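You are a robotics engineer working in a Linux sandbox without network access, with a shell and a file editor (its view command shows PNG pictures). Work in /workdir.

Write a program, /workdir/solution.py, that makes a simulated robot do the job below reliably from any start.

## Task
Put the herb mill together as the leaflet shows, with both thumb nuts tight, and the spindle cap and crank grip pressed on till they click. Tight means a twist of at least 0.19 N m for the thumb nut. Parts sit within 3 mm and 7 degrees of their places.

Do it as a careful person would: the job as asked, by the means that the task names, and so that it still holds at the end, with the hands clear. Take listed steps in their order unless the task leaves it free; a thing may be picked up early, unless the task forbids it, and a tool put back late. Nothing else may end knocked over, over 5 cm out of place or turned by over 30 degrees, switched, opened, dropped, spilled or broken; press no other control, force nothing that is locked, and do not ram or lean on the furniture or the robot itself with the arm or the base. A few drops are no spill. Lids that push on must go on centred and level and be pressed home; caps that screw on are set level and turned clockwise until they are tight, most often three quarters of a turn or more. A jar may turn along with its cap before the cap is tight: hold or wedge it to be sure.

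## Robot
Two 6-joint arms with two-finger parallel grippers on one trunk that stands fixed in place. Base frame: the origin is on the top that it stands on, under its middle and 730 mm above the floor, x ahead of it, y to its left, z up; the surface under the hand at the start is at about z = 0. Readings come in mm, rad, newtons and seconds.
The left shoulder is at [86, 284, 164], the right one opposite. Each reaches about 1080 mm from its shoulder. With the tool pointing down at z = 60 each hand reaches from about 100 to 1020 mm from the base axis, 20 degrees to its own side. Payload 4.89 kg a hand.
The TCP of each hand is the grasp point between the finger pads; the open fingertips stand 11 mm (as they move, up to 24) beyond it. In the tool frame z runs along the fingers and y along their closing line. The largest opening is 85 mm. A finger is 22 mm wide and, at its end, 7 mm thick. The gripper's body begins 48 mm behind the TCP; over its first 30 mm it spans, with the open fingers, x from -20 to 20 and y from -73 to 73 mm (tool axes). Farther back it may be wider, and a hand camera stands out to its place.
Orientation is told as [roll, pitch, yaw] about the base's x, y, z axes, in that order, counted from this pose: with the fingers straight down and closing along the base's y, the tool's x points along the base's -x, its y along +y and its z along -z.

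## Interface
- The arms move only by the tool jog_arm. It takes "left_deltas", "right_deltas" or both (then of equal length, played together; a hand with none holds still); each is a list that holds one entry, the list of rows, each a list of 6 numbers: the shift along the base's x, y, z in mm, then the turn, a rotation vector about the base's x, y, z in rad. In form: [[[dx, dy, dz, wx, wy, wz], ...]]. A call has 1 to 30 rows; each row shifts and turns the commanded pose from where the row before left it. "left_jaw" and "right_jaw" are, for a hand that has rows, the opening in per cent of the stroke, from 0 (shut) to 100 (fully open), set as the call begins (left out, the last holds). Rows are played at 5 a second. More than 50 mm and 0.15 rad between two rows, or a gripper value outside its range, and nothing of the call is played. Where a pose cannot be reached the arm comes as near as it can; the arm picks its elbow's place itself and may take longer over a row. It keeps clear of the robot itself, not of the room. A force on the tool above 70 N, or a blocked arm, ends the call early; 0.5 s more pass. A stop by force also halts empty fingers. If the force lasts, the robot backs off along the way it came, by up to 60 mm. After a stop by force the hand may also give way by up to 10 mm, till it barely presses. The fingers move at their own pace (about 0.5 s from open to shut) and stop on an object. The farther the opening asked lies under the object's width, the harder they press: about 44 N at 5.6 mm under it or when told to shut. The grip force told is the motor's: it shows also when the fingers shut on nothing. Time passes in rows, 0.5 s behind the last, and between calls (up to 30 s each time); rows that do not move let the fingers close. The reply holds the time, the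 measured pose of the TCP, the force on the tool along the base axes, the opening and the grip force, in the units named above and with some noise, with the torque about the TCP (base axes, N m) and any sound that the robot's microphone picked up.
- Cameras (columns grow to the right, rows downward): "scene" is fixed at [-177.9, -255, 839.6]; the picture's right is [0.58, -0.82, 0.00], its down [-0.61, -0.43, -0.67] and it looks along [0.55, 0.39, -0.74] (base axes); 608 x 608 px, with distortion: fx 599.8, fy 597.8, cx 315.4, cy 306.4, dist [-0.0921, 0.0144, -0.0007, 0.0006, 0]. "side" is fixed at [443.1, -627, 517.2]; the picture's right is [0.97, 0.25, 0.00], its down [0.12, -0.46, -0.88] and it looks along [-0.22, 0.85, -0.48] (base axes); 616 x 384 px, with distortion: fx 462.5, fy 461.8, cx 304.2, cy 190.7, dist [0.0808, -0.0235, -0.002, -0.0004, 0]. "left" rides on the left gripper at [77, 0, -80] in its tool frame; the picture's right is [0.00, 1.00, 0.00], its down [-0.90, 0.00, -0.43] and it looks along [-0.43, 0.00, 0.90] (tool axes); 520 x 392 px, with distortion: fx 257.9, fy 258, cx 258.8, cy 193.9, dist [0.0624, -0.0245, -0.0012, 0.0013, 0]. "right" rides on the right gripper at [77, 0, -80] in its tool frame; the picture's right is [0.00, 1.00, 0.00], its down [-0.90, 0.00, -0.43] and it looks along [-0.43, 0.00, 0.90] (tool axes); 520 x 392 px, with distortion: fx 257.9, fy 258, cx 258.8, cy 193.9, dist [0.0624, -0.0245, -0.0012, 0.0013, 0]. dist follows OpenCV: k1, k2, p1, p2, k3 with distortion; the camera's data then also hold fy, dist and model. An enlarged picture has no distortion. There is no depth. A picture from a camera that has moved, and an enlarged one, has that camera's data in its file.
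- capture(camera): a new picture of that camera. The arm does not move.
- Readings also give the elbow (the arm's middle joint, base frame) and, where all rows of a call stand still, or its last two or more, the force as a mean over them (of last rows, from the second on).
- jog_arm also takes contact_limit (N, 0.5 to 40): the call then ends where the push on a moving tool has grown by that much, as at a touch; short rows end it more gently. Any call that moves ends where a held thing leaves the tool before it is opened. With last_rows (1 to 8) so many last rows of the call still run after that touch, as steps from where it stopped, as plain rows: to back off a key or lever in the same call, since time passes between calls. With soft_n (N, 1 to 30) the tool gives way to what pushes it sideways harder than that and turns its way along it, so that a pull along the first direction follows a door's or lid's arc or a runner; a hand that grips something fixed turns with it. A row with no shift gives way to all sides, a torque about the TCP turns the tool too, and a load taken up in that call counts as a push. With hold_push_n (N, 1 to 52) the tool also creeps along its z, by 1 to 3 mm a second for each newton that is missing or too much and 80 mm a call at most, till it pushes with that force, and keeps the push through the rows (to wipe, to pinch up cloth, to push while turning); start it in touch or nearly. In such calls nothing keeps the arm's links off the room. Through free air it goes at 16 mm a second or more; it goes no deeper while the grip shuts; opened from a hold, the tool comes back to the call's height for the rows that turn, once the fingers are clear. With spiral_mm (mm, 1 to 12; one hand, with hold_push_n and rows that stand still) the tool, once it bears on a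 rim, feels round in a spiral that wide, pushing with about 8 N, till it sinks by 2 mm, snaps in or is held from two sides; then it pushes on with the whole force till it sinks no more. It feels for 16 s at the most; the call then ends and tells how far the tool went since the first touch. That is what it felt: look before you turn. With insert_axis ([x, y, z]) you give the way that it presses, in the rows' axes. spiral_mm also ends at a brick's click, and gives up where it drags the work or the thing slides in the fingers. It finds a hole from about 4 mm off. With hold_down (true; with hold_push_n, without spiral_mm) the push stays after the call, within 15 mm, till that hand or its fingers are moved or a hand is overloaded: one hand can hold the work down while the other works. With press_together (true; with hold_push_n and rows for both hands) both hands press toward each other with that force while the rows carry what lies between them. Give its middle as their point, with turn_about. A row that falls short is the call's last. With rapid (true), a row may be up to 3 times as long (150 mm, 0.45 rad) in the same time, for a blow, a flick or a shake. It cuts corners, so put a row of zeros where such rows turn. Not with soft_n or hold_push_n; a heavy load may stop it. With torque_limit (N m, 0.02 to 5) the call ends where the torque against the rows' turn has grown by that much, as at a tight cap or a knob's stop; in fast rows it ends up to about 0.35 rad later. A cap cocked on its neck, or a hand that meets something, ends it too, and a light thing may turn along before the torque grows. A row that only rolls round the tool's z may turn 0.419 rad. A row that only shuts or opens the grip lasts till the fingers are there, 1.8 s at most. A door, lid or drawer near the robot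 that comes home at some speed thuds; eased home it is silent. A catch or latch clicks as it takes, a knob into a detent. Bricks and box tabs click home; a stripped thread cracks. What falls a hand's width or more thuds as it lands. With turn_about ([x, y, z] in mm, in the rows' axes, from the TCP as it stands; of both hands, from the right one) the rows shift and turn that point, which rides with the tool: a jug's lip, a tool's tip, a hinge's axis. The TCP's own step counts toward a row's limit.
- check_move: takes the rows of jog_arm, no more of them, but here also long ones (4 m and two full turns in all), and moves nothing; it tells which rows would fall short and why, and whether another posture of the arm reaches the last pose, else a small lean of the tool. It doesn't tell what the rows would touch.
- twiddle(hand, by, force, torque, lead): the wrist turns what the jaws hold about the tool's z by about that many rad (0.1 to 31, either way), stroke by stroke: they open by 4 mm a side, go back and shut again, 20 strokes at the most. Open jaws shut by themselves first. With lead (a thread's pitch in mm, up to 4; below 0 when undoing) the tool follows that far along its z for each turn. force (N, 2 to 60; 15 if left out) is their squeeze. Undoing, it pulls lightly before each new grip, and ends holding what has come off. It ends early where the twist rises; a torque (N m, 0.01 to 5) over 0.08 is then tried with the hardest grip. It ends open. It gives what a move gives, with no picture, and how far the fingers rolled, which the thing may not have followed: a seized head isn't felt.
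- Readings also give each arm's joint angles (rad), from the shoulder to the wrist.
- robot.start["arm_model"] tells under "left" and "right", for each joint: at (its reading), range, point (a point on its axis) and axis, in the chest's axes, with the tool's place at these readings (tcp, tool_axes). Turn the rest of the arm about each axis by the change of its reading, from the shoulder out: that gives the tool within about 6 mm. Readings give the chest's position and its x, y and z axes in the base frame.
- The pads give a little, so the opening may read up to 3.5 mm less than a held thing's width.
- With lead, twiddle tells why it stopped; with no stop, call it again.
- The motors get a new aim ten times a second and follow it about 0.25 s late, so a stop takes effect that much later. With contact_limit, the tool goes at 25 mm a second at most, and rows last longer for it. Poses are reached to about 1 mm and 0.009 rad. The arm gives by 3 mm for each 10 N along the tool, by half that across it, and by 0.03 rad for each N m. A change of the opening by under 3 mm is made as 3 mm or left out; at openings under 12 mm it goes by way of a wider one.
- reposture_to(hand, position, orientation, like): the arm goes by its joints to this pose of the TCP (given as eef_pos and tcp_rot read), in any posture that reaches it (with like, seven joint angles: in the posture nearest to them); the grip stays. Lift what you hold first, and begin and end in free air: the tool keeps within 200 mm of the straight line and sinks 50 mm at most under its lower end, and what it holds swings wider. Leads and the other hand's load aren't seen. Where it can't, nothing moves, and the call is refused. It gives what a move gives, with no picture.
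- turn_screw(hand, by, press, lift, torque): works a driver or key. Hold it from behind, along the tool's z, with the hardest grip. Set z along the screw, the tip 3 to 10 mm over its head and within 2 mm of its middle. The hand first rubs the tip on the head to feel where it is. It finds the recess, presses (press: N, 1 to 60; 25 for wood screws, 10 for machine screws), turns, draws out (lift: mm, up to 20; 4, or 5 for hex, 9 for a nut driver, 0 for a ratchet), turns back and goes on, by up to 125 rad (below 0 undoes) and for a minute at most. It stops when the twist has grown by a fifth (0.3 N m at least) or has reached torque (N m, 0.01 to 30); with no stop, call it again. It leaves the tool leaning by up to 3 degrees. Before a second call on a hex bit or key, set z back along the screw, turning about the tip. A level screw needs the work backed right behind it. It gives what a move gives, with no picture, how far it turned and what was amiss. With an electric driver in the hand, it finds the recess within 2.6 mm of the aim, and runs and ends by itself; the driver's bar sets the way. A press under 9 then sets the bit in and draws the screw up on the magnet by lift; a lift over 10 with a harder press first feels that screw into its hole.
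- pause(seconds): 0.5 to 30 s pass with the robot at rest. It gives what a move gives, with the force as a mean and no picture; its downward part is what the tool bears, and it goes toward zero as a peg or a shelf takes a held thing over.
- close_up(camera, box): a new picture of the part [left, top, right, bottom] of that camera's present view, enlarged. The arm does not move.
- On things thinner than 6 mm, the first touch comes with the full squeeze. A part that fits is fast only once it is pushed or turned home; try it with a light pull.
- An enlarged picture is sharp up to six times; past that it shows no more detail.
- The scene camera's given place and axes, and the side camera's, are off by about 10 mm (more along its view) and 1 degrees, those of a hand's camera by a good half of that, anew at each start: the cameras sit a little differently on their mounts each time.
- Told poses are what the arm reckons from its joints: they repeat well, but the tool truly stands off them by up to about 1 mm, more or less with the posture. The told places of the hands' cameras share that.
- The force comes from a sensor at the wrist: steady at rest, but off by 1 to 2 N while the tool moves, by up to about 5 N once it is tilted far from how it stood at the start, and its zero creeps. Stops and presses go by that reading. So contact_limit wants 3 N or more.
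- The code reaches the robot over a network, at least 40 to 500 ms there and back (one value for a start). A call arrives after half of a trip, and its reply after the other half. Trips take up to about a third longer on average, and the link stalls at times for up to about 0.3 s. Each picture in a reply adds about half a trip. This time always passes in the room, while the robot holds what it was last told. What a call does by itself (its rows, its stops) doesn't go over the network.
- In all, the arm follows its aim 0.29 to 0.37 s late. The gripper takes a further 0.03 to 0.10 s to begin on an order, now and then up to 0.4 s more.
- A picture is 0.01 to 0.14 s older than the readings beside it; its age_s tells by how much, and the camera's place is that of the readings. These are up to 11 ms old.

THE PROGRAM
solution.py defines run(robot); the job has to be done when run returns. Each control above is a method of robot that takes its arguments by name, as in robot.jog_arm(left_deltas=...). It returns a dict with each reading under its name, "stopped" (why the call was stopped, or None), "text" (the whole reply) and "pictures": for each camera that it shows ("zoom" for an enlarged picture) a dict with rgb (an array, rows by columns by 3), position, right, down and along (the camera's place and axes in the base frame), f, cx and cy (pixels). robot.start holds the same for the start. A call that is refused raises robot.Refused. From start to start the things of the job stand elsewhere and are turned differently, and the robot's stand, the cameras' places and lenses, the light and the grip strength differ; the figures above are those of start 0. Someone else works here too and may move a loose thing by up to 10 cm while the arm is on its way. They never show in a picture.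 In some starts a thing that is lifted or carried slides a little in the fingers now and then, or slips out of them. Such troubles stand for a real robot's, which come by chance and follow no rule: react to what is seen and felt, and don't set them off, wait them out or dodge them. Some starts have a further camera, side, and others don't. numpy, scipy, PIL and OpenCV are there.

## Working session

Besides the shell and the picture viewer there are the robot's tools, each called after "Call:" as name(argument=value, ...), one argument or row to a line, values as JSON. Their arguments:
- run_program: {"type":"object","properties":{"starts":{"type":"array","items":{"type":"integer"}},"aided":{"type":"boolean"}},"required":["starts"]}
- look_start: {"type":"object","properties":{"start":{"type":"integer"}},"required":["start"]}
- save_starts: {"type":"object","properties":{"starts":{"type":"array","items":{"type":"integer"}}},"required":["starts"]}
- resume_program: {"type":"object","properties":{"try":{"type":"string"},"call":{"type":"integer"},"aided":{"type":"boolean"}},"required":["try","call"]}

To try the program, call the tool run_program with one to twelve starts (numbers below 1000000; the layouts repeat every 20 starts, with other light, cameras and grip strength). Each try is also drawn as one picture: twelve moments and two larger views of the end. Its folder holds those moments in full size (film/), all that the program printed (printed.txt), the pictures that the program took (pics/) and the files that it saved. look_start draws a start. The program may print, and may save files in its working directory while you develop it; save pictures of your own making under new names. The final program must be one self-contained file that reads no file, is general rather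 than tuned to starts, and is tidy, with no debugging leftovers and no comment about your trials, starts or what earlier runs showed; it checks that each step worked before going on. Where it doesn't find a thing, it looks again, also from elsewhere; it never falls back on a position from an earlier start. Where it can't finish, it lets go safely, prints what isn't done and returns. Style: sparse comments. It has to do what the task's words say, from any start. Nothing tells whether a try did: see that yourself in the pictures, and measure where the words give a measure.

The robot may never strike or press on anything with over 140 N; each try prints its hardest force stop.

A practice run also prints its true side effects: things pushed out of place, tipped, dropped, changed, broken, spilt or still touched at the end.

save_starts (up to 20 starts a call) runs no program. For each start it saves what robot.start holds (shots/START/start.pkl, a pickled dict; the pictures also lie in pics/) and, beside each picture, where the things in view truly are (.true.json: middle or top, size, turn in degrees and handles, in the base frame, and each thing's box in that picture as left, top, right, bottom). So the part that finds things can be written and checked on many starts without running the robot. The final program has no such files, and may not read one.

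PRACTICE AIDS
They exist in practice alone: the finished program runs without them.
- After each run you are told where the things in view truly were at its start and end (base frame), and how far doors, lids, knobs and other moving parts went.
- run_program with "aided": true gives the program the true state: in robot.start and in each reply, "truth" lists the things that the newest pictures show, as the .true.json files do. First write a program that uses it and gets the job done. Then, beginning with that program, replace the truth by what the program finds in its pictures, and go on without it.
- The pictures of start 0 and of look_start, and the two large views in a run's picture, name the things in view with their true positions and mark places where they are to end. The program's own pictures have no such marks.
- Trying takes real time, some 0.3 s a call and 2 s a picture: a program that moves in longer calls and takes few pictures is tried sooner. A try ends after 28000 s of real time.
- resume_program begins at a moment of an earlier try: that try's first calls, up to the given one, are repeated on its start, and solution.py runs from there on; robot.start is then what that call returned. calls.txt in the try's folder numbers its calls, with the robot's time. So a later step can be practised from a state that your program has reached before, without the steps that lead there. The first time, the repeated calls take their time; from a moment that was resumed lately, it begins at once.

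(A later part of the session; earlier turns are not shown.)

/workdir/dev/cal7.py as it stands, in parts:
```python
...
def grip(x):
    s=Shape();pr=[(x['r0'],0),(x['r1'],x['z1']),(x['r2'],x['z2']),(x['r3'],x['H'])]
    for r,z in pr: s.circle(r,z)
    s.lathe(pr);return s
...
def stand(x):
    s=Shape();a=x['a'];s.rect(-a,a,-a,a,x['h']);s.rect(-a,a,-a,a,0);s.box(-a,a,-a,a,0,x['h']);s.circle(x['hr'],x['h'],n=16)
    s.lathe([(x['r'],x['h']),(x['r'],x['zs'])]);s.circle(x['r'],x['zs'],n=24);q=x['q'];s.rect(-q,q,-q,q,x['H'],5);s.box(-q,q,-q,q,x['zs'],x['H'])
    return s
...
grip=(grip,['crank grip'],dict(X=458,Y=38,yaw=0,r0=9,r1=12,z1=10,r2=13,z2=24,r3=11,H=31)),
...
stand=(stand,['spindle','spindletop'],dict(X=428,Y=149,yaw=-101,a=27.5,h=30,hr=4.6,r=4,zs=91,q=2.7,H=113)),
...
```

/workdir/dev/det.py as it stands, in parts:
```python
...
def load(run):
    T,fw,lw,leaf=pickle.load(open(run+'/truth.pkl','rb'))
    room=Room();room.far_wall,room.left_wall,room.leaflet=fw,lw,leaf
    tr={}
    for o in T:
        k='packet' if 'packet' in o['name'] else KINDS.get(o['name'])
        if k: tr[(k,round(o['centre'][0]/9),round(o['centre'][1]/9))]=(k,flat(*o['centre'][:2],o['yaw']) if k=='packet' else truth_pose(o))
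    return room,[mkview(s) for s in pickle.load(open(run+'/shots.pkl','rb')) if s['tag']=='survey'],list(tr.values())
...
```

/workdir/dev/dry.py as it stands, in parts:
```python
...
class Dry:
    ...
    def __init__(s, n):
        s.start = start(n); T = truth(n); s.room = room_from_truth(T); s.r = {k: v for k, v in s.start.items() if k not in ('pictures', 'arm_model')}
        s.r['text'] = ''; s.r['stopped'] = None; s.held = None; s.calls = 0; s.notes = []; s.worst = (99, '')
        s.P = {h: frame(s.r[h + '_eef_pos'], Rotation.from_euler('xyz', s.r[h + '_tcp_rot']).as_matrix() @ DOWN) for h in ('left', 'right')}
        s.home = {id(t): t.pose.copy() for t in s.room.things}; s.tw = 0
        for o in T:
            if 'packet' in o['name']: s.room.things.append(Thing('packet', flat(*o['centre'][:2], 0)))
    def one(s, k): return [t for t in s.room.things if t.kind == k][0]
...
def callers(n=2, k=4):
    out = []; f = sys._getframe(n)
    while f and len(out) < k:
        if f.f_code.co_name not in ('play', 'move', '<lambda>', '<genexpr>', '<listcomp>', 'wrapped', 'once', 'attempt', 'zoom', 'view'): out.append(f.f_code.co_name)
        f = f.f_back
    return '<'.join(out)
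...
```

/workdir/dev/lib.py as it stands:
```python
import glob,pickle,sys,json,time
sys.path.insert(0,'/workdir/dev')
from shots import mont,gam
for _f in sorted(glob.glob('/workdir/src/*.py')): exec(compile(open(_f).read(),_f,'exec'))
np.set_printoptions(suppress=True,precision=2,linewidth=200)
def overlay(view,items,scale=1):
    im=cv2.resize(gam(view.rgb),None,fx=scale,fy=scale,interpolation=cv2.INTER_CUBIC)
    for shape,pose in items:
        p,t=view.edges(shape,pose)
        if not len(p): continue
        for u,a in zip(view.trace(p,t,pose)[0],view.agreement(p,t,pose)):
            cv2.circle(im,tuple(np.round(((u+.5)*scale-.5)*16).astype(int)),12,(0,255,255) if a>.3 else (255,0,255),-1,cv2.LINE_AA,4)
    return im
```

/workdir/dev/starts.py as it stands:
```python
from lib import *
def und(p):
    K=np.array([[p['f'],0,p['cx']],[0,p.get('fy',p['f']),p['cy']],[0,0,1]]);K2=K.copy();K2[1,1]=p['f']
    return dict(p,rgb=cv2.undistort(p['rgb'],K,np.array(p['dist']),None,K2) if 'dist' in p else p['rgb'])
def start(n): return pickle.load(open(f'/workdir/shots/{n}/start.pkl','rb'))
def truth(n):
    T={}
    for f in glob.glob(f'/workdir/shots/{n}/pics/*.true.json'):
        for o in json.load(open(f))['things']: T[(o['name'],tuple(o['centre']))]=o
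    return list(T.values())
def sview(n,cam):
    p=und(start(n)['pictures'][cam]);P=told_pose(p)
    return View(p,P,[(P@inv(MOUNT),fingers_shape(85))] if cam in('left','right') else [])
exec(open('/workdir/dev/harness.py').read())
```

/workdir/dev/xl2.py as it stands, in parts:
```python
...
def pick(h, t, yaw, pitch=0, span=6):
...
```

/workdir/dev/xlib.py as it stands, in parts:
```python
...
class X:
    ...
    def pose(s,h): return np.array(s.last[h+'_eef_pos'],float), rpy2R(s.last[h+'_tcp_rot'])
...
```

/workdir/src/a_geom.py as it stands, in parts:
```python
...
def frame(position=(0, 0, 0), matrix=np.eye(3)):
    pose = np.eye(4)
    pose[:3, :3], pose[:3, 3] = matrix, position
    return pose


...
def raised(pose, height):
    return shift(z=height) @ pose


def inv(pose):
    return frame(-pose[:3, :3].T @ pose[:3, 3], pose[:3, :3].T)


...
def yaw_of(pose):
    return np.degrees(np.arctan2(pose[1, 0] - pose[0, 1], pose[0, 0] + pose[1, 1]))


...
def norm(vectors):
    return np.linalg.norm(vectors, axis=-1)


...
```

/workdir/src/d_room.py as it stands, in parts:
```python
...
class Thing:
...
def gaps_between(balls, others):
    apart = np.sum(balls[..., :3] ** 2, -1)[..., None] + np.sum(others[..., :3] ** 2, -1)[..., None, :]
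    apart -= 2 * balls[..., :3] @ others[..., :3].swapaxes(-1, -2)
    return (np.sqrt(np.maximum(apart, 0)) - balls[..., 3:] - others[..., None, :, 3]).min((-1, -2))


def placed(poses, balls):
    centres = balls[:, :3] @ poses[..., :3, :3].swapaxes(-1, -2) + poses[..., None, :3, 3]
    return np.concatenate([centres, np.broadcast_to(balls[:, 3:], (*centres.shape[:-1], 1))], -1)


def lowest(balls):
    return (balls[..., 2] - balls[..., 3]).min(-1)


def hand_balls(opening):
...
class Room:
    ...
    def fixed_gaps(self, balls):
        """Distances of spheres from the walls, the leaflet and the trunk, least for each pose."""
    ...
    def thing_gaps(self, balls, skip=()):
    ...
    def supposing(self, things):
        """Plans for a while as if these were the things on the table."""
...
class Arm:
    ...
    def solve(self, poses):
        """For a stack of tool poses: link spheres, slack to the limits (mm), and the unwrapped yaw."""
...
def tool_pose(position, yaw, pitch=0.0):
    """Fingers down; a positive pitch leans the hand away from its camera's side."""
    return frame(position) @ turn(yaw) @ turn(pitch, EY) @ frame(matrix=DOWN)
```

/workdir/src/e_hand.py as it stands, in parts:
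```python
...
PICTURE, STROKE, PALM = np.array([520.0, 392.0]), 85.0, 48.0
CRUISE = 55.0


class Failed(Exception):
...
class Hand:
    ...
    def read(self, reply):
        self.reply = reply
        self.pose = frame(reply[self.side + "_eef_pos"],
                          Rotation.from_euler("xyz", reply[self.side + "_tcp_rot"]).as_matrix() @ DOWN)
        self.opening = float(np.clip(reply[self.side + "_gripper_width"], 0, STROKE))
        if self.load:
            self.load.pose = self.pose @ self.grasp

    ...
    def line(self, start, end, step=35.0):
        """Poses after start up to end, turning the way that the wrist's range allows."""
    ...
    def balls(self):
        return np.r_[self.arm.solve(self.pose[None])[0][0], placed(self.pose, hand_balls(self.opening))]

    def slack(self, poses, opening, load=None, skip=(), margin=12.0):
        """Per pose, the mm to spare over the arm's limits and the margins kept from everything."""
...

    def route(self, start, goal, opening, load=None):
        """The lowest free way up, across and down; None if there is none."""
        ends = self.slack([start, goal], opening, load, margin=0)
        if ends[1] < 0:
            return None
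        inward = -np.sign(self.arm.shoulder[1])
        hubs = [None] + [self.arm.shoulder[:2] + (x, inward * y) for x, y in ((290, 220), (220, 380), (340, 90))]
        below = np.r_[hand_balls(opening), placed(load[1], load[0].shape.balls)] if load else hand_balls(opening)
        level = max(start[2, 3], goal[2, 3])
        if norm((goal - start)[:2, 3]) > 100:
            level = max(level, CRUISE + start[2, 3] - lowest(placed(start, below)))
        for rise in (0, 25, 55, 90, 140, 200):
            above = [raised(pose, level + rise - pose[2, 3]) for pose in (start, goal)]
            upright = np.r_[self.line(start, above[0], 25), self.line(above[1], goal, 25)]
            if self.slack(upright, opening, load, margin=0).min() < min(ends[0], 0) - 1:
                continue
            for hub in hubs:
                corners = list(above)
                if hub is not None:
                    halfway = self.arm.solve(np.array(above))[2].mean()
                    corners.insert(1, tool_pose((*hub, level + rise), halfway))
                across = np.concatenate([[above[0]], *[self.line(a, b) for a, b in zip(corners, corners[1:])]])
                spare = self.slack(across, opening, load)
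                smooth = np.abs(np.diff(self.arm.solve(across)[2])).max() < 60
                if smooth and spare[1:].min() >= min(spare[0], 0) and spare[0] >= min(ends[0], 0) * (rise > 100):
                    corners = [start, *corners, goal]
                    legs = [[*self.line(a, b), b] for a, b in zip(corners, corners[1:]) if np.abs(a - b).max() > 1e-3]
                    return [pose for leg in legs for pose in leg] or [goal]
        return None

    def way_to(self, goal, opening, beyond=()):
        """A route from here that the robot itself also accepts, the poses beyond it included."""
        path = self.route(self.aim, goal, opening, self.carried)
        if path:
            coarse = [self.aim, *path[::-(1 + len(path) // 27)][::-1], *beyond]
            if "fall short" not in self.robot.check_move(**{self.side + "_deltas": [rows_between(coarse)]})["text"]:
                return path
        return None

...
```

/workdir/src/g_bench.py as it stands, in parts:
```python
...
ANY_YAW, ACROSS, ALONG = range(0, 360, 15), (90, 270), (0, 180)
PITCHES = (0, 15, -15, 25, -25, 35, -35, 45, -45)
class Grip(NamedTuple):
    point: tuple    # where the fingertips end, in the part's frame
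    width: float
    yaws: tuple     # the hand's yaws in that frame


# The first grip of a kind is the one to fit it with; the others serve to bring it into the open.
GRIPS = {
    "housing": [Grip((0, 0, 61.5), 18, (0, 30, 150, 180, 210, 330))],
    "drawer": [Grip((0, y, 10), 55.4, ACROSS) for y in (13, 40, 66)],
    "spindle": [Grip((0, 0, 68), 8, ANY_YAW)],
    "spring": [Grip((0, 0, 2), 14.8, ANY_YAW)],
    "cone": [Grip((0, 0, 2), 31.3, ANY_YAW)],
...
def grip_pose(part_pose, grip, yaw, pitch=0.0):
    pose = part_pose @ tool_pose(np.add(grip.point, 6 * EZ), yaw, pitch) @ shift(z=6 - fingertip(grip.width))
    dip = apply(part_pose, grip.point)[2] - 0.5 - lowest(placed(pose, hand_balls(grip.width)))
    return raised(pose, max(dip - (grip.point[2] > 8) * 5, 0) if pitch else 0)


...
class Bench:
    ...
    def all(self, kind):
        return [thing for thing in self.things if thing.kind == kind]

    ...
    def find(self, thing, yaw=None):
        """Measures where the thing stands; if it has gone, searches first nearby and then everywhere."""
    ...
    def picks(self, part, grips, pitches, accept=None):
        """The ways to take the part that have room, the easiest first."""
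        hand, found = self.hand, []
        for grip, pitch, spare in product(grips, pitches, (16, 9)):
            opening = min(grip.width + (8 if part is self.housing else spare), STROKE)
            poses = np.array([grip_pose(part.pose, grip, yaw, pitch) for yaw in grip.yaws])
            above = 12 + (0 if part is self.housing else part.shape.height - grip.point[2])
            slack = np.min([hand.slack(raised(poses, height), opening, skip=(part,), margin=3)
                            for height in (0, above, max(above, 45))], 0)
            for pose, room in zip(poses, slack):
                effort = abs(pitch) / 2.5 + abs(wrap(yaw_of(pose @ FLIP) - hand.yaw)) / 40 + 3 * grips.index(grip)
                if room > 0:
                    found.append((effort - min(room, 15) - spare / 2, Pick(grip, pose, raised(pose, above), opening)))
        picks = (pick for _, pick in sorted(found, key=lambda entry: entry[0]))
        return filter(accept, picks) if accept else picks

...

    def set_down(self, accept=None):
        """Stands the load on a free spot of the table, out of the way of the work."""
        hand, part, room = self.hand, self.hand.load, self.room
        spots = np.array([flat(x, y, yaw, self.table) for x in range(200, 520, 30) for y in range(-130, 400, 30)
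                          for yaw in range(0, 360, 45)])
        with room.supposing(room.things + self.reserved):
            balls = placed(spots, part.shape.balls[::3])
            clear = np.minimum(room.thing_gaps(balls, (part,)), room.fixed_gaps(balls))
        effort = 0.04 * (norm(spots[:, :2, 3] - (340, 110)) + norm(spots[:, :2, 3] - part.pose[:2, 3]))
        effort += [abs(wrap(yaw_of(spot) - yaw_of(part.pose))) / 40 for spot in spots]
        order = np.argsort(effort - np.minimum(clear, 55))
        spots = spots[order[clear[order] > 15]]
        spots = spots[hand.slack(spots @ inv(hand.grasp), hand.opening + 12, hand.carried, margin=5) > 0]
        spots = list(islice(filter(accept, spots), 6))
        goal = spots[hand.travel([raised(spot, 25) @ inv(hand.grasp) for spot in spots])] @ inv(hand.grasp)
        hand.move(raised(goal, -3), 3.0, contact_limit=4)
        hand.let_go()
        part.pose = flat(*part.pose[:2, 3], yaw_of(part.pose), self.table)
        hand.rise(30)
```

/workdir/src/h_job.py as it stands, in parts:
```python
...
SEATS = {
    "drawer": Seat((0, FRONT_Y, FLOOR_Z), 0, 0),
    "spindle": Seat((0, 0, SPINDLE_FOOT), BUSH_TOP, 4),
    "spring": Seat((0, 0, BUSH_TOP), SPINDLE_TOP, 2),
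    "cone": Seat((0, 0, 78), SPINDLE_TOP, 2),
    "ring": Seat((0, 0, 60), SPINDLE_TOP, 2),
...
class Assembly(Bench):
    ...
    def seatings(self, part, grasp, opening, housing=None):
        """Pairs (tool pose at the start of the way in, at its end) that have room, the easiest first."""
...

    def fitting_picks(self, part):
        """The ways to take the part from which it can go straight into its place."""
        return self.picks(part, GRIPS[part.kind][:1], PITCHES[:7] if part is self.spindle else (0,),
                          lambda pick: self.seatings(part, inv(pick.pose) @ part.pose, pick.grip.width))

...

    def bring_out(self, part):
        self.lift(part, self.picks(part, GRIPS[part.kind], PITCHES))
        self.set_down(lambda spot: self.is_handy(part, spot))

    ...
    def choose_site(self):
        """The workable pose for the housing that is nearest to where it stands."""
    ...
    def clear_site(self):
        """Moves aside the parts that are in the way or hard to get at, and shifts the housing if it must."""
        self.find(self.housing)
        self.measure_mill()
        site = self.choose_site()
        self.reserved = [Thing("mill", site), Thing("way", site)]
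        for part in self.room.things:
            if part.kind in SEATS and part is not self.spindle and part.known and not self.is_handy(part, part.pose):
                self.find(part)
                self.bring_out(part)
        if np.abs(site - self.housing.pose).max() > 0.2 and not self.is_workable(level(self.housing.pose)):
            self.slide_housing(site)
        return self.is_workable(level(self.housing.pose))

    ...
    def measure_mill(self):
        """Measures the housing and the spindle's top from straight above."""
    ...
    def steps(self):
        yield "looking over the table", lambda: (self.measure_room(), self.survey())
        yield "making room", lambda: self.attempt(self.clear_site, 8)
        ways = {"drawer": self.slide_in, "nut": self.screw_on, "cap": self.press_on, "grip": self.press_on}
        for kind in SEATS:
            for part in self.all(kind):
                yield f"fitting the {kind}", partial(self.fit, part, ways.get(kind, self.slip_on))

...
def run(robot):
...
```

```bash
cd /workdir && python3 - <<'E'
p='src/e_hand.py'; s=open(p).read()
old=s[s.index("        inward = -np.sign(self.arm.shoulder[1])"):s.index("    def way_to")]
new='''        below = np.r_[hand_balls(opening), placed(load[1], load[0].shape.balls)] if load else hand_balls(opening)
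        level = max(start[2, 3], goal[2, 3])
        if norm((goal - start)[:2, 3]) > 100:
            level = max(level, CRUISE + start[2, 3] - lowest(placed(start, below)))
        halfway = self.arm.solve(np.array([start, goal]))[2].mean()
        detours = HUBS[np.argsort(norm(HUBS - start[:2, 3]) + norm(HUBS - goal[:2, 3]))]
        for rise in (0, 25, 55, 90, 140, 200):
            above = [raised(pose, level + rise - pose[2, 3]) for pose in (start, goal)]
            upright = np.r_[self.line(start, above[0], 25), self.line(above[1], goal, 25)]
            if self.slack(upright, opening, load, margin=0).min() < min(ends[0], 0) - 1:
                continue
            hubs = np.array([tool_pose((*hub, level + rise), halfway) for hub in detours])
            for via in [[], *hubs[self.slack(hubs, opening, load) > 25][:12:2, None]]:
                corners = [above[0], *via, above[1]]
                across = np.concatenate([[above[0]], *[self.line(a, b) for a, b in zip(corners, corners[1:])]])
                spare = self.slack(across, opening, load)
                smooth = np.abs(np.diff(self.arm.solve(across)[2])).max() < 60
                if smooth and spare[1:].min() >= min(spare[0], 0) and spare[0] >= min(ends[0], 0) * (rise > 100):
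                    corners = [start, *corners, goal]
                    legs = [[*self.line(a, b), b] for a, b in zip(corners, corners[1:]) if np.abs(a - b).max() > 1e-3]
                    return [pose for leg in legs for pose in leg] or [goal]
        return None

'''
s=s.replace(old,new).replace("CRUISE = 55.0\n","CRUISE = 55.0\nHUBS = np.array(list(product(range(240, 481, 80), range(-320, 321, 80))), float)\n")
open(p,'w').write(s)
p='src/g_bench.py'; s=open(p).read()
s=s.replace("def set_down(self, accept=None):","def set_down(self, accept=lambda spot: True):")
open(p,'w').write(s)
E
(python3 dev/dry.py 0 1 2 3 4 5 6 7 8 9 > /tmp/o1 2>&1 &  python3 dev/dry.py 10 11 12 13 14 15 16 17 18 19 > /tmp/o2 2>&1; wait); cat /tmp/o1 /tmp/o2 | uniq | cut -c1-330
```

```text
Still running in the background as job /tmp/bash_jobs.1000/4526915aaa8c (pid 3544).
```

```bash
cat /tmp/o1 /tmp/o2 | uniq | cut -c1-330
```

```text
--- 0
The herb mill is together.
   clock 504 calls 239 cpu 20 site[ 5. 43.  0.] out:ring>230,200 out:nut>350,-40 pitch:cone:25 out:cone>290,260 out:spring>230,110
--- 1
Trying again: there is no way to grip the drawer
Stopped while making room: there is no way to grip the drawer. Not done: making room, fitting the drawer, fitting the spindle, fitting the spring, fitting the cone, fitting the ring, fitting the hopper, fitting the nut, fitting the nut, fitting the crank, fitting the cap, fitting the grip
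   clock 164 calls 78 cpu 13 pitch:ring:35 out:ring>260,230
--- 2
Trying again: the left hand has no free way
Stopped while fitting the spring: the left hand has no free way. Not done: fitting the spring, fitting the cone, fitting the ring, fitting the hopper, fitting the nut, fitting the nut, fitting the crank, fitting the cap, fitting the grip
   clock 248 calls 110 cpu 34 site[ 20. -10.   0.] out:crank>200,-130 pitch:cap:25 out:cap>290,-130 pitch:spring:25 out:spring>440,350 pitch:housing:15 few(37):approach:housing
--- 3
Trying again: the left hand has no free way
Stopped while making room: the left hand has no free way. Not done: making room, fitting the drawer, fitting the spindle, fitting the spring, fitting the cone, fitting the ring, fitting the hopper, fitting the nut, fitting the nut, fitting the crank, fitting the cap, fitting the grip
   clock 148 calls 73 cpu 57 site[33. 81. 12.] pitch:drawer:25 out:drawer>380,20 pitch:nut:25 out:nut>200,-70 site[33. 81. 12.] site[33. 81. 12.] site[33. 81. 12.] site[33. 81. 12.] site[33. 81. 12.] site[33. 81. 12.] site[33. 81. 12.]
--- 4
The herb mill is together.
   clock 603 calls 270 cpu 21 site[ 0. 33.  0.] out:crank>200,80 pitch:drawer:35 out:drawer>200,-10 out:nut>200,200 pitch:cone:25 out:cone>410,110 out:cap>320,110 pitch:spring:15 out:spring>230,140 pitch:grip:15 out:grip>290,20 few(37):approach:housing
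--- 5
The herb mill is together.
   clock 497 calls 230 cpu 23 pitch:drawer:35 out:drawer>320,-70 pitch:nut:15 out:nut>260,230 out:cone>290,320 out:grip>230,20
--- 6
The herb mill is together.
   clock 450 calls 208 cpu 12 pitch:ring:15 out:ring>260,-70 out:cone>320,20 few(37):approach:housing
--- 7
Trying again: there is no way to grip the cone
Stopped while making room: there is no way to grip the cone. Not done: making room, fitting the drawer, fitting the spindle, fitting the spring, fitting the cone, fitting the ring, fitting the hopper, fitting the nut, fitting the nut, fitting the crank, fitting the cap, fitting the grip
   clock 209 calls 98 cpu 20 pitch:ring:25 out:ring>320,260 pitch:drawer:25 out:drawer>200,-100 out:crank>470,20
--- 10
Trying again: there is no way to grip the drawer
Stopped while making room: there is no way to grip the drawer. Not done: making room, fitting the drawer, fitting the spindle, fitting the spring, fitting the cone, fitting the ring, fitting the hopper, fitting the nut, fitting the nut, fitting the crank, fitting the cap, fitting the grip
   clock 140 calls 68 cpu 10 
--- 11
Trying again: there is no way to grip the crank
Stopped while fitting the crank: there is no way to grip the crank. Not done: fitting the crank, fitting the cap, fitting the grip
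The hand could not be parked: the left hand has no free way
   clock 588 calls 282 cpu 46 pitch:ring:15 out:ring>380,350 out:crank>290,260 pitch:drawer:15 out:drawer>200,-130 out:cap>320,-70 pitch:spring:25 out:spring>290,320 pitch:grip:25 out:grip>230,20 few(37):approach:housing out:crank>290,260 out:crank>290,260 out:crank>290,260 out:crank>290,260 out:crank>290,260 out:crank>290,260
--- 12
The herb mill is together.
   clock 511 calls 231 cpu 20 pitch:ring:25 out:ring>320,260 pitch:drawer:45 out:drawer>320,380 out:cap>350,-70 pitch:spring:25 out:spring>500,350
--- 13
Trying again: the left hand has no free way
Stopped while fitting the drawer: the left hand has no free way. Not done: fitting the drawer, fitting the spindle, fitting the spring, fitting the cone, fitting the ring, fitting the hopper, fitting the nut, fitting the nut, fitting the crank, fitting the cap, fitting the grip
   clock 162 calls 73 cpu 15 site[-65. 101.  12.] slow:choose_site::8 pitch:ring:35 out:ring>320,170 pitch:drawer:25 out:drawer>260,260 pitch:cone:35 out:cone>410,200 pitch:housing:25
--- 14
The herb mill is together.
   clock 538 calls 241 cpu 38 out:hopper>380,-100 pitch:drawer:25 out:drawer>350,230 pitch:cone:25 out:cone>230,20 out:cap>470,200 slow:set_down::13 out:spring>500,350 slow:bring_out:spring:13 few(37):approach:housing
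--- 15
The herb mill is together.
   clock 471 calls 219 cpu 41 pitch:ring:15 out:ring>380,200 slow:set_down::17 out:cap>260,230 slow:bring_out:cap:17 out:spring>470,170 slow:bring_out:spring:8
--- 16
The herb mill is together.
   clock 464 calls 203 cpu 11 pitch:crank:15 out:crank>290,-70 few(37):approach:housing
--- 17
The herb mill is together.
   clock 536 calls 240 cpu 17 out:crank>380,20 pitch:drawer:15 out:drawer>380,380 pitch:nut:15 out:nut>230,-130 pitch:cone:35 out:cone>500,-130 pitch:spring:15 out:spring>290,320 few(37):approach:housing
--- 18
The herb mill is together.
   clock 582 calls 252 cpu 21 site[3. 9. 0.] out:ring>350,200 pitch:drawer:15 out:drawer>290,-70 out:nut>200,-100 out:cone>470,110 pitch:spring:15 out:spring>470,-40 few(37):approach:housing pitch:spindle:15
--- 19
The herb mill is together.
   clock 451 calls 209 cpu 12 out:ring>410,290 out:cone>350,80 few(37):approach:housing
```

```bash
cd /workdir; pkill -f dry.py; sleep 1; cat > /tmp/d3.py <<'E'
import sys
sys.argv=['x']
exec(open('/workdir/dev/dry.py').read().split("if __name__")[0])
def reasons(h, poses, opening, skip):
    poses=np.array(poses); links, limits, _ = h.arm.solve(poses); hand = placed(poses, hand_balls(opening))
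    mv = np.concatenate([links[:, 4:], hand], 1); c,r=mv[...,:3],mv[...,3]
    G={'lim':limits,'wall':(h.room.left_wall-c[...,1]-r).min(-1)-6,'fixed':h.room.fixed_gaps(mv)-6,'things':h.room.thing_gaps(hand,skip)-3,'base':gaps_between(hand,links[:,:4])-12,'self':gaps_between(hand,links[:,:30])-5,'other':gaps_between(mv,h.other.balls())-15}
    M=np.array(list(G.values())); i=M.min(0).argmax(); return list(G)[M[:,i].argmin()], M[:,i].min()
for n in range(20):
    R=Dry(n); A=Assembly(R); st=list(A.steps()); st[0][1]()
    L,Rr=A.hand,A.idle
    out=[]
    for t in A.things:
        if t.kind not in SEATS: continue
        g=GRIPS[t.kind][0]; poses=[grip_pose(t.pose,g,y) for y in g.yaws]
        a=reasons(L,poses,g.width+9,(t,)); 
        keep=L.pose; L.pose=tool_pose((420,380,300),0)
        b=reasons(Rr,poses,g.width+9,(t,)); L.pose=keep
        if a[1]<0: out.append(f"{t.kind}({t.pose[0,3]:.0f},{t.pose[1,3]:.0f}) L:{a[0]}{a[1]:.0f} R:{'ok' if b[1]>0 else b[0]+'%.0f'%b[1]}")
    print(n,' | '.join(out))
E
python3 /tmp/d3.py 2>&1 | cut -c1-400
```

```text
0 cone(192,310) L:lim-46 R:other-26
1 ring(148,287) L:lim-34 R:other-73 | drawer(336,392) L:wall-7 R:ok | cone(484,371) L:wall-12 R:other-30
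2 crank(151,-146) L:other-6 R:ok | cap(103,-31) L:fixed-13 R:fixed-13 | spring(479,423) L:wall-46 R:other-43
3 drawer(205,441) L:fixed-81 R:ok | cone(54,283) L:lim-129 R:other-105
4 crank(2,96) L:fixed-1 R:fixed-40 | drawer(198,371) L:self-46 R:other-14 | cone(199,536) L:lim-44 R:lim-58 | spring(275,370) L:lim-21 R:ok | grip(76,192) L:lim-9 R:other-36
5 drawer(126,264) L:wall-46 R:other-82
6 
7 ring(401,421) L:wall-33 R:other-55 | cone(92,281) L:self-61 R:other-110 | spring(281,371) L:lim-17 R:ok
8 ring(505,387) L:wall-24 R:other-34 | spindle(0,0) L:fixed-46 R:fixed-46
9 ring(500,427) L:wall-51 R:other-50 | drawer(193,375) L:self-53 R:other-13 | spring(180,221) L:wall-12 R:other-28
10 drawer(410,435) L:wall-43 R:other-61 | cone(190,286) L:lim-42 R:other-34
11 ring(371,401) L:wall-17 R:other-19 | drawer(166,388) L:lim-208 R:other-37 | spring(155,222) L:wall-37 R:other-47 | grip(94,-53) L:fixed-8 R:fixed-8
12 ring(117,147) L:wall-27 R:ok | drawer(179,345) L:self-41 R:other-27 | spring(489,434) L:wall-54 R:lim-48
13 ring(212,425) L:fixed-84 R:ok | drawer(213,270) L:lim-28 R:other-45 | cone(285,457) L:lim-16 R:other-22
14 drawer(544,404) L:wall-44 R:lim-50 | cone(136,187) L:wall-37 R:other-29
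15 ring(216,267) L:lim-14 R:other-6
16 crank(116,31) L:fixed-27 R:fixed-27
17 drawer(380,510) L:wall-22 R:lim-73 | nut(196,237) L:lim-14 R:other-21 | cone(84,245) L:wall-80 R:other-88 | spring(289,365) L:lim-10 R:ok
18 drawer(253,432) L:lim-28 R:ok | spring(452,523) L:wall-5 R:lim-114
19 
```

```bash
cd /workdir; cat > /tmp/d4.py <<'E'
import sys
sys.argv=['x']
exec(open('/workdir/dev/dry.py').read().split("if __name__")[0])
def reasons(h, poses, opening, skip):
    poses=np.array(poses); links, limits, _ = h.arm.solve(poses); hand = placed(poses, hand_balls(opening))
    mv = np.concatenate([links[:, 4:], hand], 1); c,r=mv[...,:3],mv[...,3]
    G={'lim':limits,'wall':(h.room.left_wall-c[...,1]-r).min(-1)-6,'fixed':h.room.fixed_gaps(mv)-6,'things':h.room.thing_gaps(hand,skip)-3,'base':gaps_between(hand,links[:,:4])-12,'self':gaps_between(hand,links[:,:30])-5,'other':gaps_between(mv,h.other.balls())-15,'links':h.room.thing_gaps(links[:,4:],skip)-4,'table':100*(lowest(hand)+1),'ltable':lowest(links[:,4:])-10}
    M=np.array(list(G.values())); i=M.min(0).argmax(); return f"{list(G)[M[:,i].argmin()]}{M[:,i].min():.0f}({(M.min(0)>0).sum()})"
for n,kind in ((3,'cone'),(7,'cone'),(17,'cone'),(1,'ring'),(5,'drawer'),(1,'drawer'),(10,'drawer'),(11,'drawer'),(14,'drawer'),(12,'spring'),(3,'housing'),(13,'housing')):
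    R=Dry(n); A=Assembly(R); st=list(A.steps()); st[0][1]()
    L,Rr=A.hand,A.idle; t=A.all(kind)[0]; print(n,kind,t.pose[:2,3].round(),round(yaw_of(t.pose)))
    for h in (L,Rr):
        if h is Rr: L.pose=tool_pose((430,290,480),0)
        g=GRIPS[kind][0]
        print('  ',h.side,*[f"{p}:"+reasons(h,[grip_pose(t.pose,g,y,s*p) for y in g.yaws for s in (1,-1)],g.width+9,(t,)) for p in (0,15,25,35,45,55,65)])
R=Dry(8); print([ (t.kind,t.pose[:2,3].round()) for t in R.room.things], R.room.leaflet[:2,3], yaw_of(R.room.leaflet))
E
python3 /tmp/d4.py 2>&1 | cut -c1-700
```

```text
3 cone [ 54. 283.] -97
   left 0:lim-129(0) 15:wall-61(0) 25:wall-56(0) 35:wall-10(0) 45:self44(12) 55:wall31(9) 65:wall23(7)
   right 0:other-106(0) 15:other-73(0) 25:other-71(0) 35:other-51(0) 45:other-34(0) 55:other-23(0) 65:fixed-17(0)
7 cone [ 92. 281.] -80
   left 0:self-61(0) 15:wall-45(0) 25:wall-17(0) 35:wall11(4) 45:things40(14) 55:self34(11) 65:self33(7)
   right 0:other-90(0) 15:other-69(0) 25:other-53(0) 35:other-34(0) 45:other-14(0) 55:other-0(0) 65:other12(4)
17 cone [ 84. 245.] -98
   left 0:wall-80(0) 15:self-13(0) 25:wall33(10) 35:fixed51(15) 45:self40(14) 55:self34(12) 65:fixed31(8)
   right 0:other-89(0) 15:other-62(0) 25:other-52(0) 35:other-33(0) 45:other-13(0) 55:other1(2) 65:other14(3)
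1 ring [148. 287.] -17
   left 0:lim-34(0) 15:lim3(1) 25:wall21(4) 35:wall34(11) 45:wall68(17) 55:base64(17) 65:links41(13)
   right 0:other-35(0) 15:other-19(0) 25:other-7(0) 35:other14(7) 45:other33(13) 55:other47(15) 65:other38(10)
5 drawer [126. 264.] -144
   left 0:wall-46(0) 15:wall-29(0) 25:wall5(2) 35:things37(2) 45:things20(2) 55:things6(1) 65:things-0(0)
   right 0:other-52(0) 15:other-36(0) 25:other-20(0) 35:other-3(0) 45:things4(1) 55:other5(2) 65:things2(1)
1 drawer [336. 392.] -97
   left 0:wall-7(0) 15:wall-14(0) 25:wall-16(0) 35:wall-17(0) 45:wall-17(0) 55:wall-18(0) 65:wall-18(0)
   right 0:lim47(4) 15:lim61(4) 25:other28(4) 35:lim-1(0) 45:lim-18(0) 55:lim-38(0) 65:lim-62(0)
10 drawer [410. 435.] -107
   left 0:wall-43(0) 15:wall-38(0) 25:wall-29(0) 35:wall-32(0) 45:wall-27(0) 55:wall-23(0) 65:wall-20(0)
   right 0:lim-18(0) 15:lim-11(0) 25:lim-9(0) 35:lim-9(0) 45:lim-10(0) 55:fixed-21(0) 65:fixed-32(0)
11 drawer [166. 388.] -92
   left 0:lim-208(0) 15:lim-24(0) 25:lim4(1) 35:wall-4(0) 45:wall-13(0) 55:wall-20(0) 65:wall-26(0)
   right 0:other-23(0) 15:other6(1) 25:other25(1) 35:things26(2) 45:other32(2) 55:things19(2) 65:things7(2)
14 drawer [544. 404.] 50
   left 0:wall-44(0) 15:wall-16(0) 25:wall4(1) 35:fixed-33(0) 45:fixed-74(0) 55:wall-95(0) 65:wall-95(0)
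   right 0:lim-50(0) 15:lim-39(0) 25:lim-34(0) 35:fixed-59(0) 45:fixed-88(0) 55:fixed-107(0) 65:fixed-117(0)
12 spring [489. 434.] 35
   left 0:wall-54(0) 15:wall-9(0) 25:wall21(12) 35:fixed41(16) 45:wall45(9) 55:links24(6) 65:links7(3)
   right 0:lim-48(0) 15:lim20(10) 25:things48(16) 35:links37(14) 45:links22(8) 55:links28(3) 65:links-3(0)
3 housing [235. 187.] -113
   left 0:wall-6(0) 15:wall29(8) 25:wall48(8) 35:self67(10) 45:self61(10) 55:self60(8) 65:things59(6)
   right 0:other52(10) 15:other69(10) 25:other81(10) 35:things87(10) 45:ltable88(8) 55:links58(7) 65:links49(5)
13 housing [139. 116.] 167
   left 0:wall-35(0) 15:wall16(3) 25:fixed48(5) 35:wall62(9) 45:fixed83(7) 55:fixed84(7) 65:fixed84(6)
   right 0:other39(10) 15:other59(11) 25:other73(6) 35:fixed78(6) 45:fixed83(6) 55:fixed84(6) 65:fixed84(6)
[('housing', array([411.,  32.])), ('drawer', array([278., 281.])), ('spindle', array([340., 163.])), ('spring', array([338., 270.])), ('cone', array([244., -15.])), ('ring', array([505., 387.])), ('hopper', array([ 566., -193.])), ('crank', array([180.,  79.])), ('nut', array([ 443., -110.])), ('nut', array([258.,  50.])), ('cap', array([166., -41.])), ('grip', array([ 276., -132.])), ('packet', array([ 460., -272.])), ('packet', array([ 360., -272.]))] [519.86 129.32] -5.0
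```

```bash
cd /workdir && python3 - <<'E'
p='src/e_hand.py'; s=open(p).read()
old=s[s.index("    def route(self"):s.index("    def way_to")]
new='''    def route(self, start, goal, opening, load=None):
        """The shortest free way: straight up, across (by a hub if need be) and straight down; or None."""
        floor, room = self.slack([start, goal], opening, load, margin=0).clip(None, 0)
        if room < 0:
            return None
        body = np.r_[hand_balls(opening), placed(load[1], load[0].shape.balls)] if load else hand_balls(opening)
        cruise, columns = CRUISE * (norm((goal - start)[:2, 3]) > 100), []
        for end, other in ((start, goal), (goal, start)):
            least = max(cruise - lowest(placed(end, body)), 0)
            heights = np.unique(np.r_[least + np.array([0, 25, 55, 90, 140, 200]), max((other - end)[2, 3], least)])
            steps = np.arange(0, heights[-1] + 20, 20.0)
            blocked = steps[self.slack([raised(end, step) for step in steps], opening, load, margin=0) < floor - 1]
            tops = np.array([raised(end, height) for height in heights])
            fits = (heights < blocked.min(initial=np.inf)) & (self.slack(tops, opening, load) >= max(floor, -4))
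            columns.append(list(tops[fits]))
        midway = self.line(start, goal)
        hubs = np.array([frame(hub, midway[len(midway) // 2][:3, :3]) for hub in HUBS])
        hubs, known = list(hubs[self.slack(hubs, opening, load) > 15]), {}

        def is_free(a, b):
            if (id(a), id(b)) not in known:
                across = np.r_[[a], self.line(a, b)]
                known[id(a), id(b)] = (np.abs(np.diff(self.arm.solve(across)[2])).max() < 60
                                       and self.slack(across, opening, load).min() >= max(floor, -4))
            return known[id(a), id(b)]

        ways = [[start, up, *via, down, goal] for up, down in product(*columns) for via in [[], *zip(hubs)]]
        for way in sorted(ways, key=lambda way: norm(np.diff(np.array(way)[:, :3, 3], axis=0)).sum() + 60 * len(way)):
            if all(is_free(a, b) for a, b in zip(way[1:-2], way[2:-1])):
                legs = [[*self.line(a, b), b] for a, b in zip(way, way[1:]) if np.abs(a - b).max() > 1e-3]
                return [pose for leg in legs for pose in leg] or [goal]
        return None

'''
s=s.replace(old,new)
s=s.replace("HUBS = np.array(list(product(range(240, 481, 80), range(-320, 321, 80))), float)","HUBS = list(product((230, 330, 430), range(-300, 301, 100), (130, 240)))")
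open(p,'w').write(s)

p='src/g_bench.py'; s=open(p).read()
s=s.replace('''    yaws: tuple     # the hand's yaws in that frame
''','''    yaws: tuple     # the hand's yaws in that frame
    lean: int = 45  # the largest pitch of the hand
''')
s=s.replace('''[Grip((0, y, 10), 55.4, ACROSS) for y in (13, 40, 66)],''','''[*(Grip((0, y, 10), 55.4, ACROSS) for y in (13, 40, 66)), Grip((0, 77.3, 18), 3.5, ALONG, 35)],''')
s=s.replace('''        for grip, pitch, spare in product(grips, pitches, (16, 9)):
''','''        for grip, pitch, spare in product(grips, pitches, (16, 9)):
            if abs(pitch) > grip.lean:
                continue
''')
open(p,'w').write(s)

p='src/h_job.py'; s=open(p).read()
old=s[s.index("    def fitting_picks"):s.index("    def bring_out")]
new='''    def fitting_picks(self, part, housing=None):
        """The ways to take the part from which it can go straight into its place."""
        return self.picks(part, GRIPS[part.kind][:1], PITCHES[:7] if part is self.spindle else (0,),
                          lambda pick: self.seatings(part, inv(pick.pose) @ part.pose, pick.grip.width, housing))

    def is_handy(self, part, pose):
        """Whether the part, standing at the pose, is out of the way and can be taken beside the growing mill."""
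        trial, others = Thing(part.kind, pose), [thing for thing in self.room.things if thing is not part]
        mill = self.reserved[0]
        with self.room.supposing([mill] if part.kind == "drawer" else self.reserved):
            if self.room.thing_gaps(placed(pose, part.shape.balls)) < 5:
                return False
        with self.room.supposing(others + [mill] * (part.kind != "drawer")):
            picks = list(islice(self.picks(trial, GRIPS[part.kind][:1], (0,)), 4))
        if part.kind in ("drawer", "crank"):
            with self.room.supposing(self.all("stand") + [self.spindle] * (part.kind == "drawer")):
                picks = [pick for pick in picks
                         if self.seatings(part, inv(pick.pose) @ pose, pick.grip.width, mill.pose)]
        return bool(picks)

'''
s=s.replace(old,new).replace("def fitting_picks(self, part, housing=None):","def fitting_picks(self, part):").replace("pick.grip.width, housing))","pick.grip.width))")
s=s.replace('''        self.find(self.housing)
        self.measure_mill()
        site = self.choose_site()''','''        if not self.stand.known:
            self.find(self.stand)
        self.find(self.housing)
        self.measure_mill()
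        site = self.choose_site()''')
open(p,'w').write(s)
p='dev/dry.py'; s=open(p).read()
s=s.replace("        for o in T:\n","        if not any(t.kind == 'stand' for t in s.room.things): s.room.things.append(Thing('stand', raised(s.one('spindle').pose, -4)))\n        for o in T:\n")
open(p,'w').write(s)
E
cat > dev/all.sh <<'E'
#!/bin/bash
cd /workdir; L=${@:-$(seq 0 19)}; export OMP_NUM_THREADS=1 OPENBLAS_NUM_THREADS=1
echo $L | tr ' ' '\n' | xargs -P2 -I{} sh -c 'timeout 150 python3 dev/dry.py {} > /tmp/dry{}.txt 2>&1'
for n in $L; do uniq /tmp/dry$n.txt | grep -v "is together" | sed 's/Not done.*//; s/few(37):approach:housing//' | tr '\n' ' ' | cut -c1-420; echo; done
E
chmod +x dev/all.sh; time dev/all.sh
```

```text
--- 0    clock 460 calls 229 cpu 13 site[ 5. 43.  0.] out:ring>230,200 out:nut>350,-40 pitch:cone:25 out:cone>290,260 

--- 1    clock 449 calls 220 cpu 10 pitch:ring:35 out:ring>260,200 pitch:drawer:15 out:drawer>320,350 pitch:cone:15 out:cone>470,350 

--- 2 Trying again: the left hand has no free way Stopped while fitting the spring: the left hand has no free way.     clock 226 calls 109 cpu 9 site[ 20. -10.   0.] out:crank>200,-130 pitch:cap:25 out:cap>230,230 pitch:spring:25 out:spring>440,350  

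--- 3 Stopped while looking over the table: the left hand has no free way.  The hand could not be parked: the left hand has no free way    clock 7 calls 3 cpu 0  

--- 4    clock 564 calls 270 cpu 16 site[ 0. 33.  0.] out:crank>200,80 pitch:drawer:35 out:drawer>200,-10 out:nut>200,200 pitch:cone:25 out:cone>410,110 out:cap>320,110 pitch:spring:15 out:spring>230,140 pitch:grip:15 out:grip>290,20  

--- 5 Stopped while looking over the table: the left hand has no free way.  The hand could not be parked: the left hand has no free way    clock 7 calls 3 cpu 0  

--- 6    clock 416 calls 208 cpu 9 pitch:ring:15 out:ring>260,-70 out:cone>320,20  

--- 7    clock 459 calls 228 cpu 11 pitch:ring:25 out:ring>320,260 pitch:drawer:15 out:drawer>260,200 pitch:cone:45 out:cone>470,20 pitch:spring:15 out:spring>320,350 

--- 8 Trying again: the left hand has no free way Trying again: the nut is no longer where it was Trying again: the nut is nowhere to be seen Stopped while fitting the nut: the nut is nowhere to be seen.     clock 632 calls 316 cpu 13 pitch:ring:15 out:ring>440,290 few(0):see:nut out:cone>230,20  

--- 9    clock 433 calls 218 cpu 11 pitch:ring:25 out:ring>470,350 pitch:drawer:25 out:drawer>230,-40 pitch:spring:15 out:spring>440,230 

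--- 10    clock 436 calls 219 cpu 11 pitch:drawer:25 out:drawer>470,350 pitch:nut:15 out:nut>290,260 pitch:cone:15 out:cone>230,230 

--- 11 Stopped while looking over the table: the right hand has no free way.     clock 5 calls 3 cpu 0  

--- 12    clock 439 calls 219 cpu 11 pitch:ring:25 out:ring>320,260 pitch:drawer:35 out:drawer>290,350 pitch:spring:25 out:spring>500,350 

--- 13 Trying again: the left hand has no free way Stopped while fitting the drawer: the left hand has no free way.     clock 150 calls 73 cpu 12 site[-65. 101.  12.] pitch:ring:35 out:ring>320,170 pitch:drawer:25 out:drawer>260,260 pitch:cone:35 out:cone>410,200 pitch:housing:25 

--- 14    clock 456 calls 220 cpu 11 out:hopper>380,-100 pitch:drawer:25 out:drawer>290,200 pitch:cone:25 out:cone>200,50  

--- 15    clock 419 calls 209 cpu 10 pitch:ring:15 out:ring>260,200 out:spring>350,170 

--- 16    clock 426 calls 201 cpu 9 out:crank>290,-70  

--- 17    clock 458 calls 228 cpu 14 pitch:drawer:15 out:drawer>380,380 pitch:nut:15 out:nut>290,20 pitch:cone:35 out:cone>380,20 pitch:spring:15 out:spring>290,320  

--- 18    clock 540 calls 252 cpu 18 site[3. 9. 0.] out:ring>350,200 pitch:drawer:15 out:drawer>290,-70 out:nut>200,-100 out:cone>470,110 pitch:spring:15 out:spring>470,-40  pitch:spindle:15 

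--- 19    clock 421 calls 208 cpu 10 out:ring>410,290 out:cone>350,80  

real	1m43.074s
user	3m21.574s
sys	0m2.650s
```

```bash
cd /workdir; cat > dev/why.py <<'E'
import sys
_a=sys.argv; sys.argv=['x']
exec(open('/workdir/dev/dry.py').read().split("if __name__")[0]); sys.argv=_a
def why(h, poses, opening, load=None, skip=(), margin=0):
    poses=np.array(poses); links, limits, _ = h.arm.solve(poses); hand = placed(poses, hand_balls(opening))
    G={'lim':limits,'self':gaps_between(hand,links[:,:30])-5,'table':100*(lowest(hand)+1),'links':h.room.thing_gaps(links[:,4:],skip)-4}
    if load: hand=np.concatenate([hand, placed(poses @ load[1], load[0].shape.balls)], 1); skip=(*skip,load[0])
    mv = np.concatenate([links[:, 4:], hand], 1); c,r=mv[...,:3],mv[...,3]
    G.update({'wall':(h.room.left_wall-c[...,1]-r).min(-1)-6,'fixed':h.room.fixed_gaps(mv)-6,'things':h.room.thing_gaps(hand,skip)-margin,'base':gaps_between(hand,links[:,:4])-12,'other':gaps_between(mv,h.other.balls())-15})
    M=np.array(list(G.values())); return ' '.join(f"{list(G)[m.argmin()]}{m.min():.0f}" for m in M.T)
_travel=Hand.travel
def travel(h,poses,opening=None):
    try: return _travel(h,poses,opening)
    except Failed:
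        w=h.opening if opening is None else opening
        print('TRAVEL',callers(2,5),len(poses),'from',h.aim[:3,3],round(h.yaw),why(h,[raised(h.aim,d) for d in (0,20,50,100)],w,h.carried,margin=12))
        if len(poses): print('  to',poses[0][:3,3],why(h,poses[:10],w,h.carried),'|',why(h,[raised(poses[0],d) for d in (0,10,25,55)],w,h.carried,margin=12))
        raise SystemExit
Hand.travel=travel
for n in sys.argv[1:]:
    R=Dry(int(n)); print('---',n)
    try: run(R)
    except SystemExit: pass
E
python3 dev/why.py 2 3 5 11 8 13 2>&1 | cut -c1-400
```

```text
--- 2
TRAVEL approach<slip_on<fit<run<<module> 23 from [440.   350.    66.18] -15 wall5 wall5 wall5 wall5
  to [291.33 119.14 189.18] wall5 wall5 wall5 wall5 wall5 wall5 wall5 wall5 wall5 wall5 | things-5 wall2 wall-1 wall-5
--- 3
TRAVEL overview<survey<run<<module> 42 from [412.8 379.8 330.8] 0 wall-11 wall-11 wall-11 wall-11
  to [330.   298.02 284.95] wall15 wall51 wall-39 wall-47 wall14 wall-6 fixed-26 wall42 wall54 wall-11 | wall15 wall14 wall14 wall14
--- 5
TRAVEL overview<survey<run<<module> 42 from [412.9 380.5 304.2] 0 wall-12 wall-12 wall-12 wall-12
  to [330.   298.02 284.95] wall15 wall51 wall-39 wall-47 wall14 wall-6 fixed-26 wall42 wall54 wall-11 | wall15 wall14 wall14 wall14
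--- 11
TRAVEL measure_room<run<<module> 2 from [ 653.1 -282.   276.7] 0 fixed-13 fixed-13 fixed-13 fixed-13
  to [ 500.1 -450.   343.9] links96 links96 | things88 things88 things88 things88
--- 8
TRAVEL set_down<bring_out<clear_site<run<<module> 6 from [258.    50.    67.85] -93 things35 things47 wall47 wall25
  to [230.   170.    52.85] wall13 wall13 wall13 wall13 wall13 wall13 | wall13 wall7 wall-2 wall-17
--- 13
TRAVEL approach<slide_in<fit<run<<module> 1 from [260.   273.    69.91] -90 lim34 wall49 wall47 wall46
  to [182.29 121.78  61.91] wall3 | things-6 things-6 wall-16 wall-35
```

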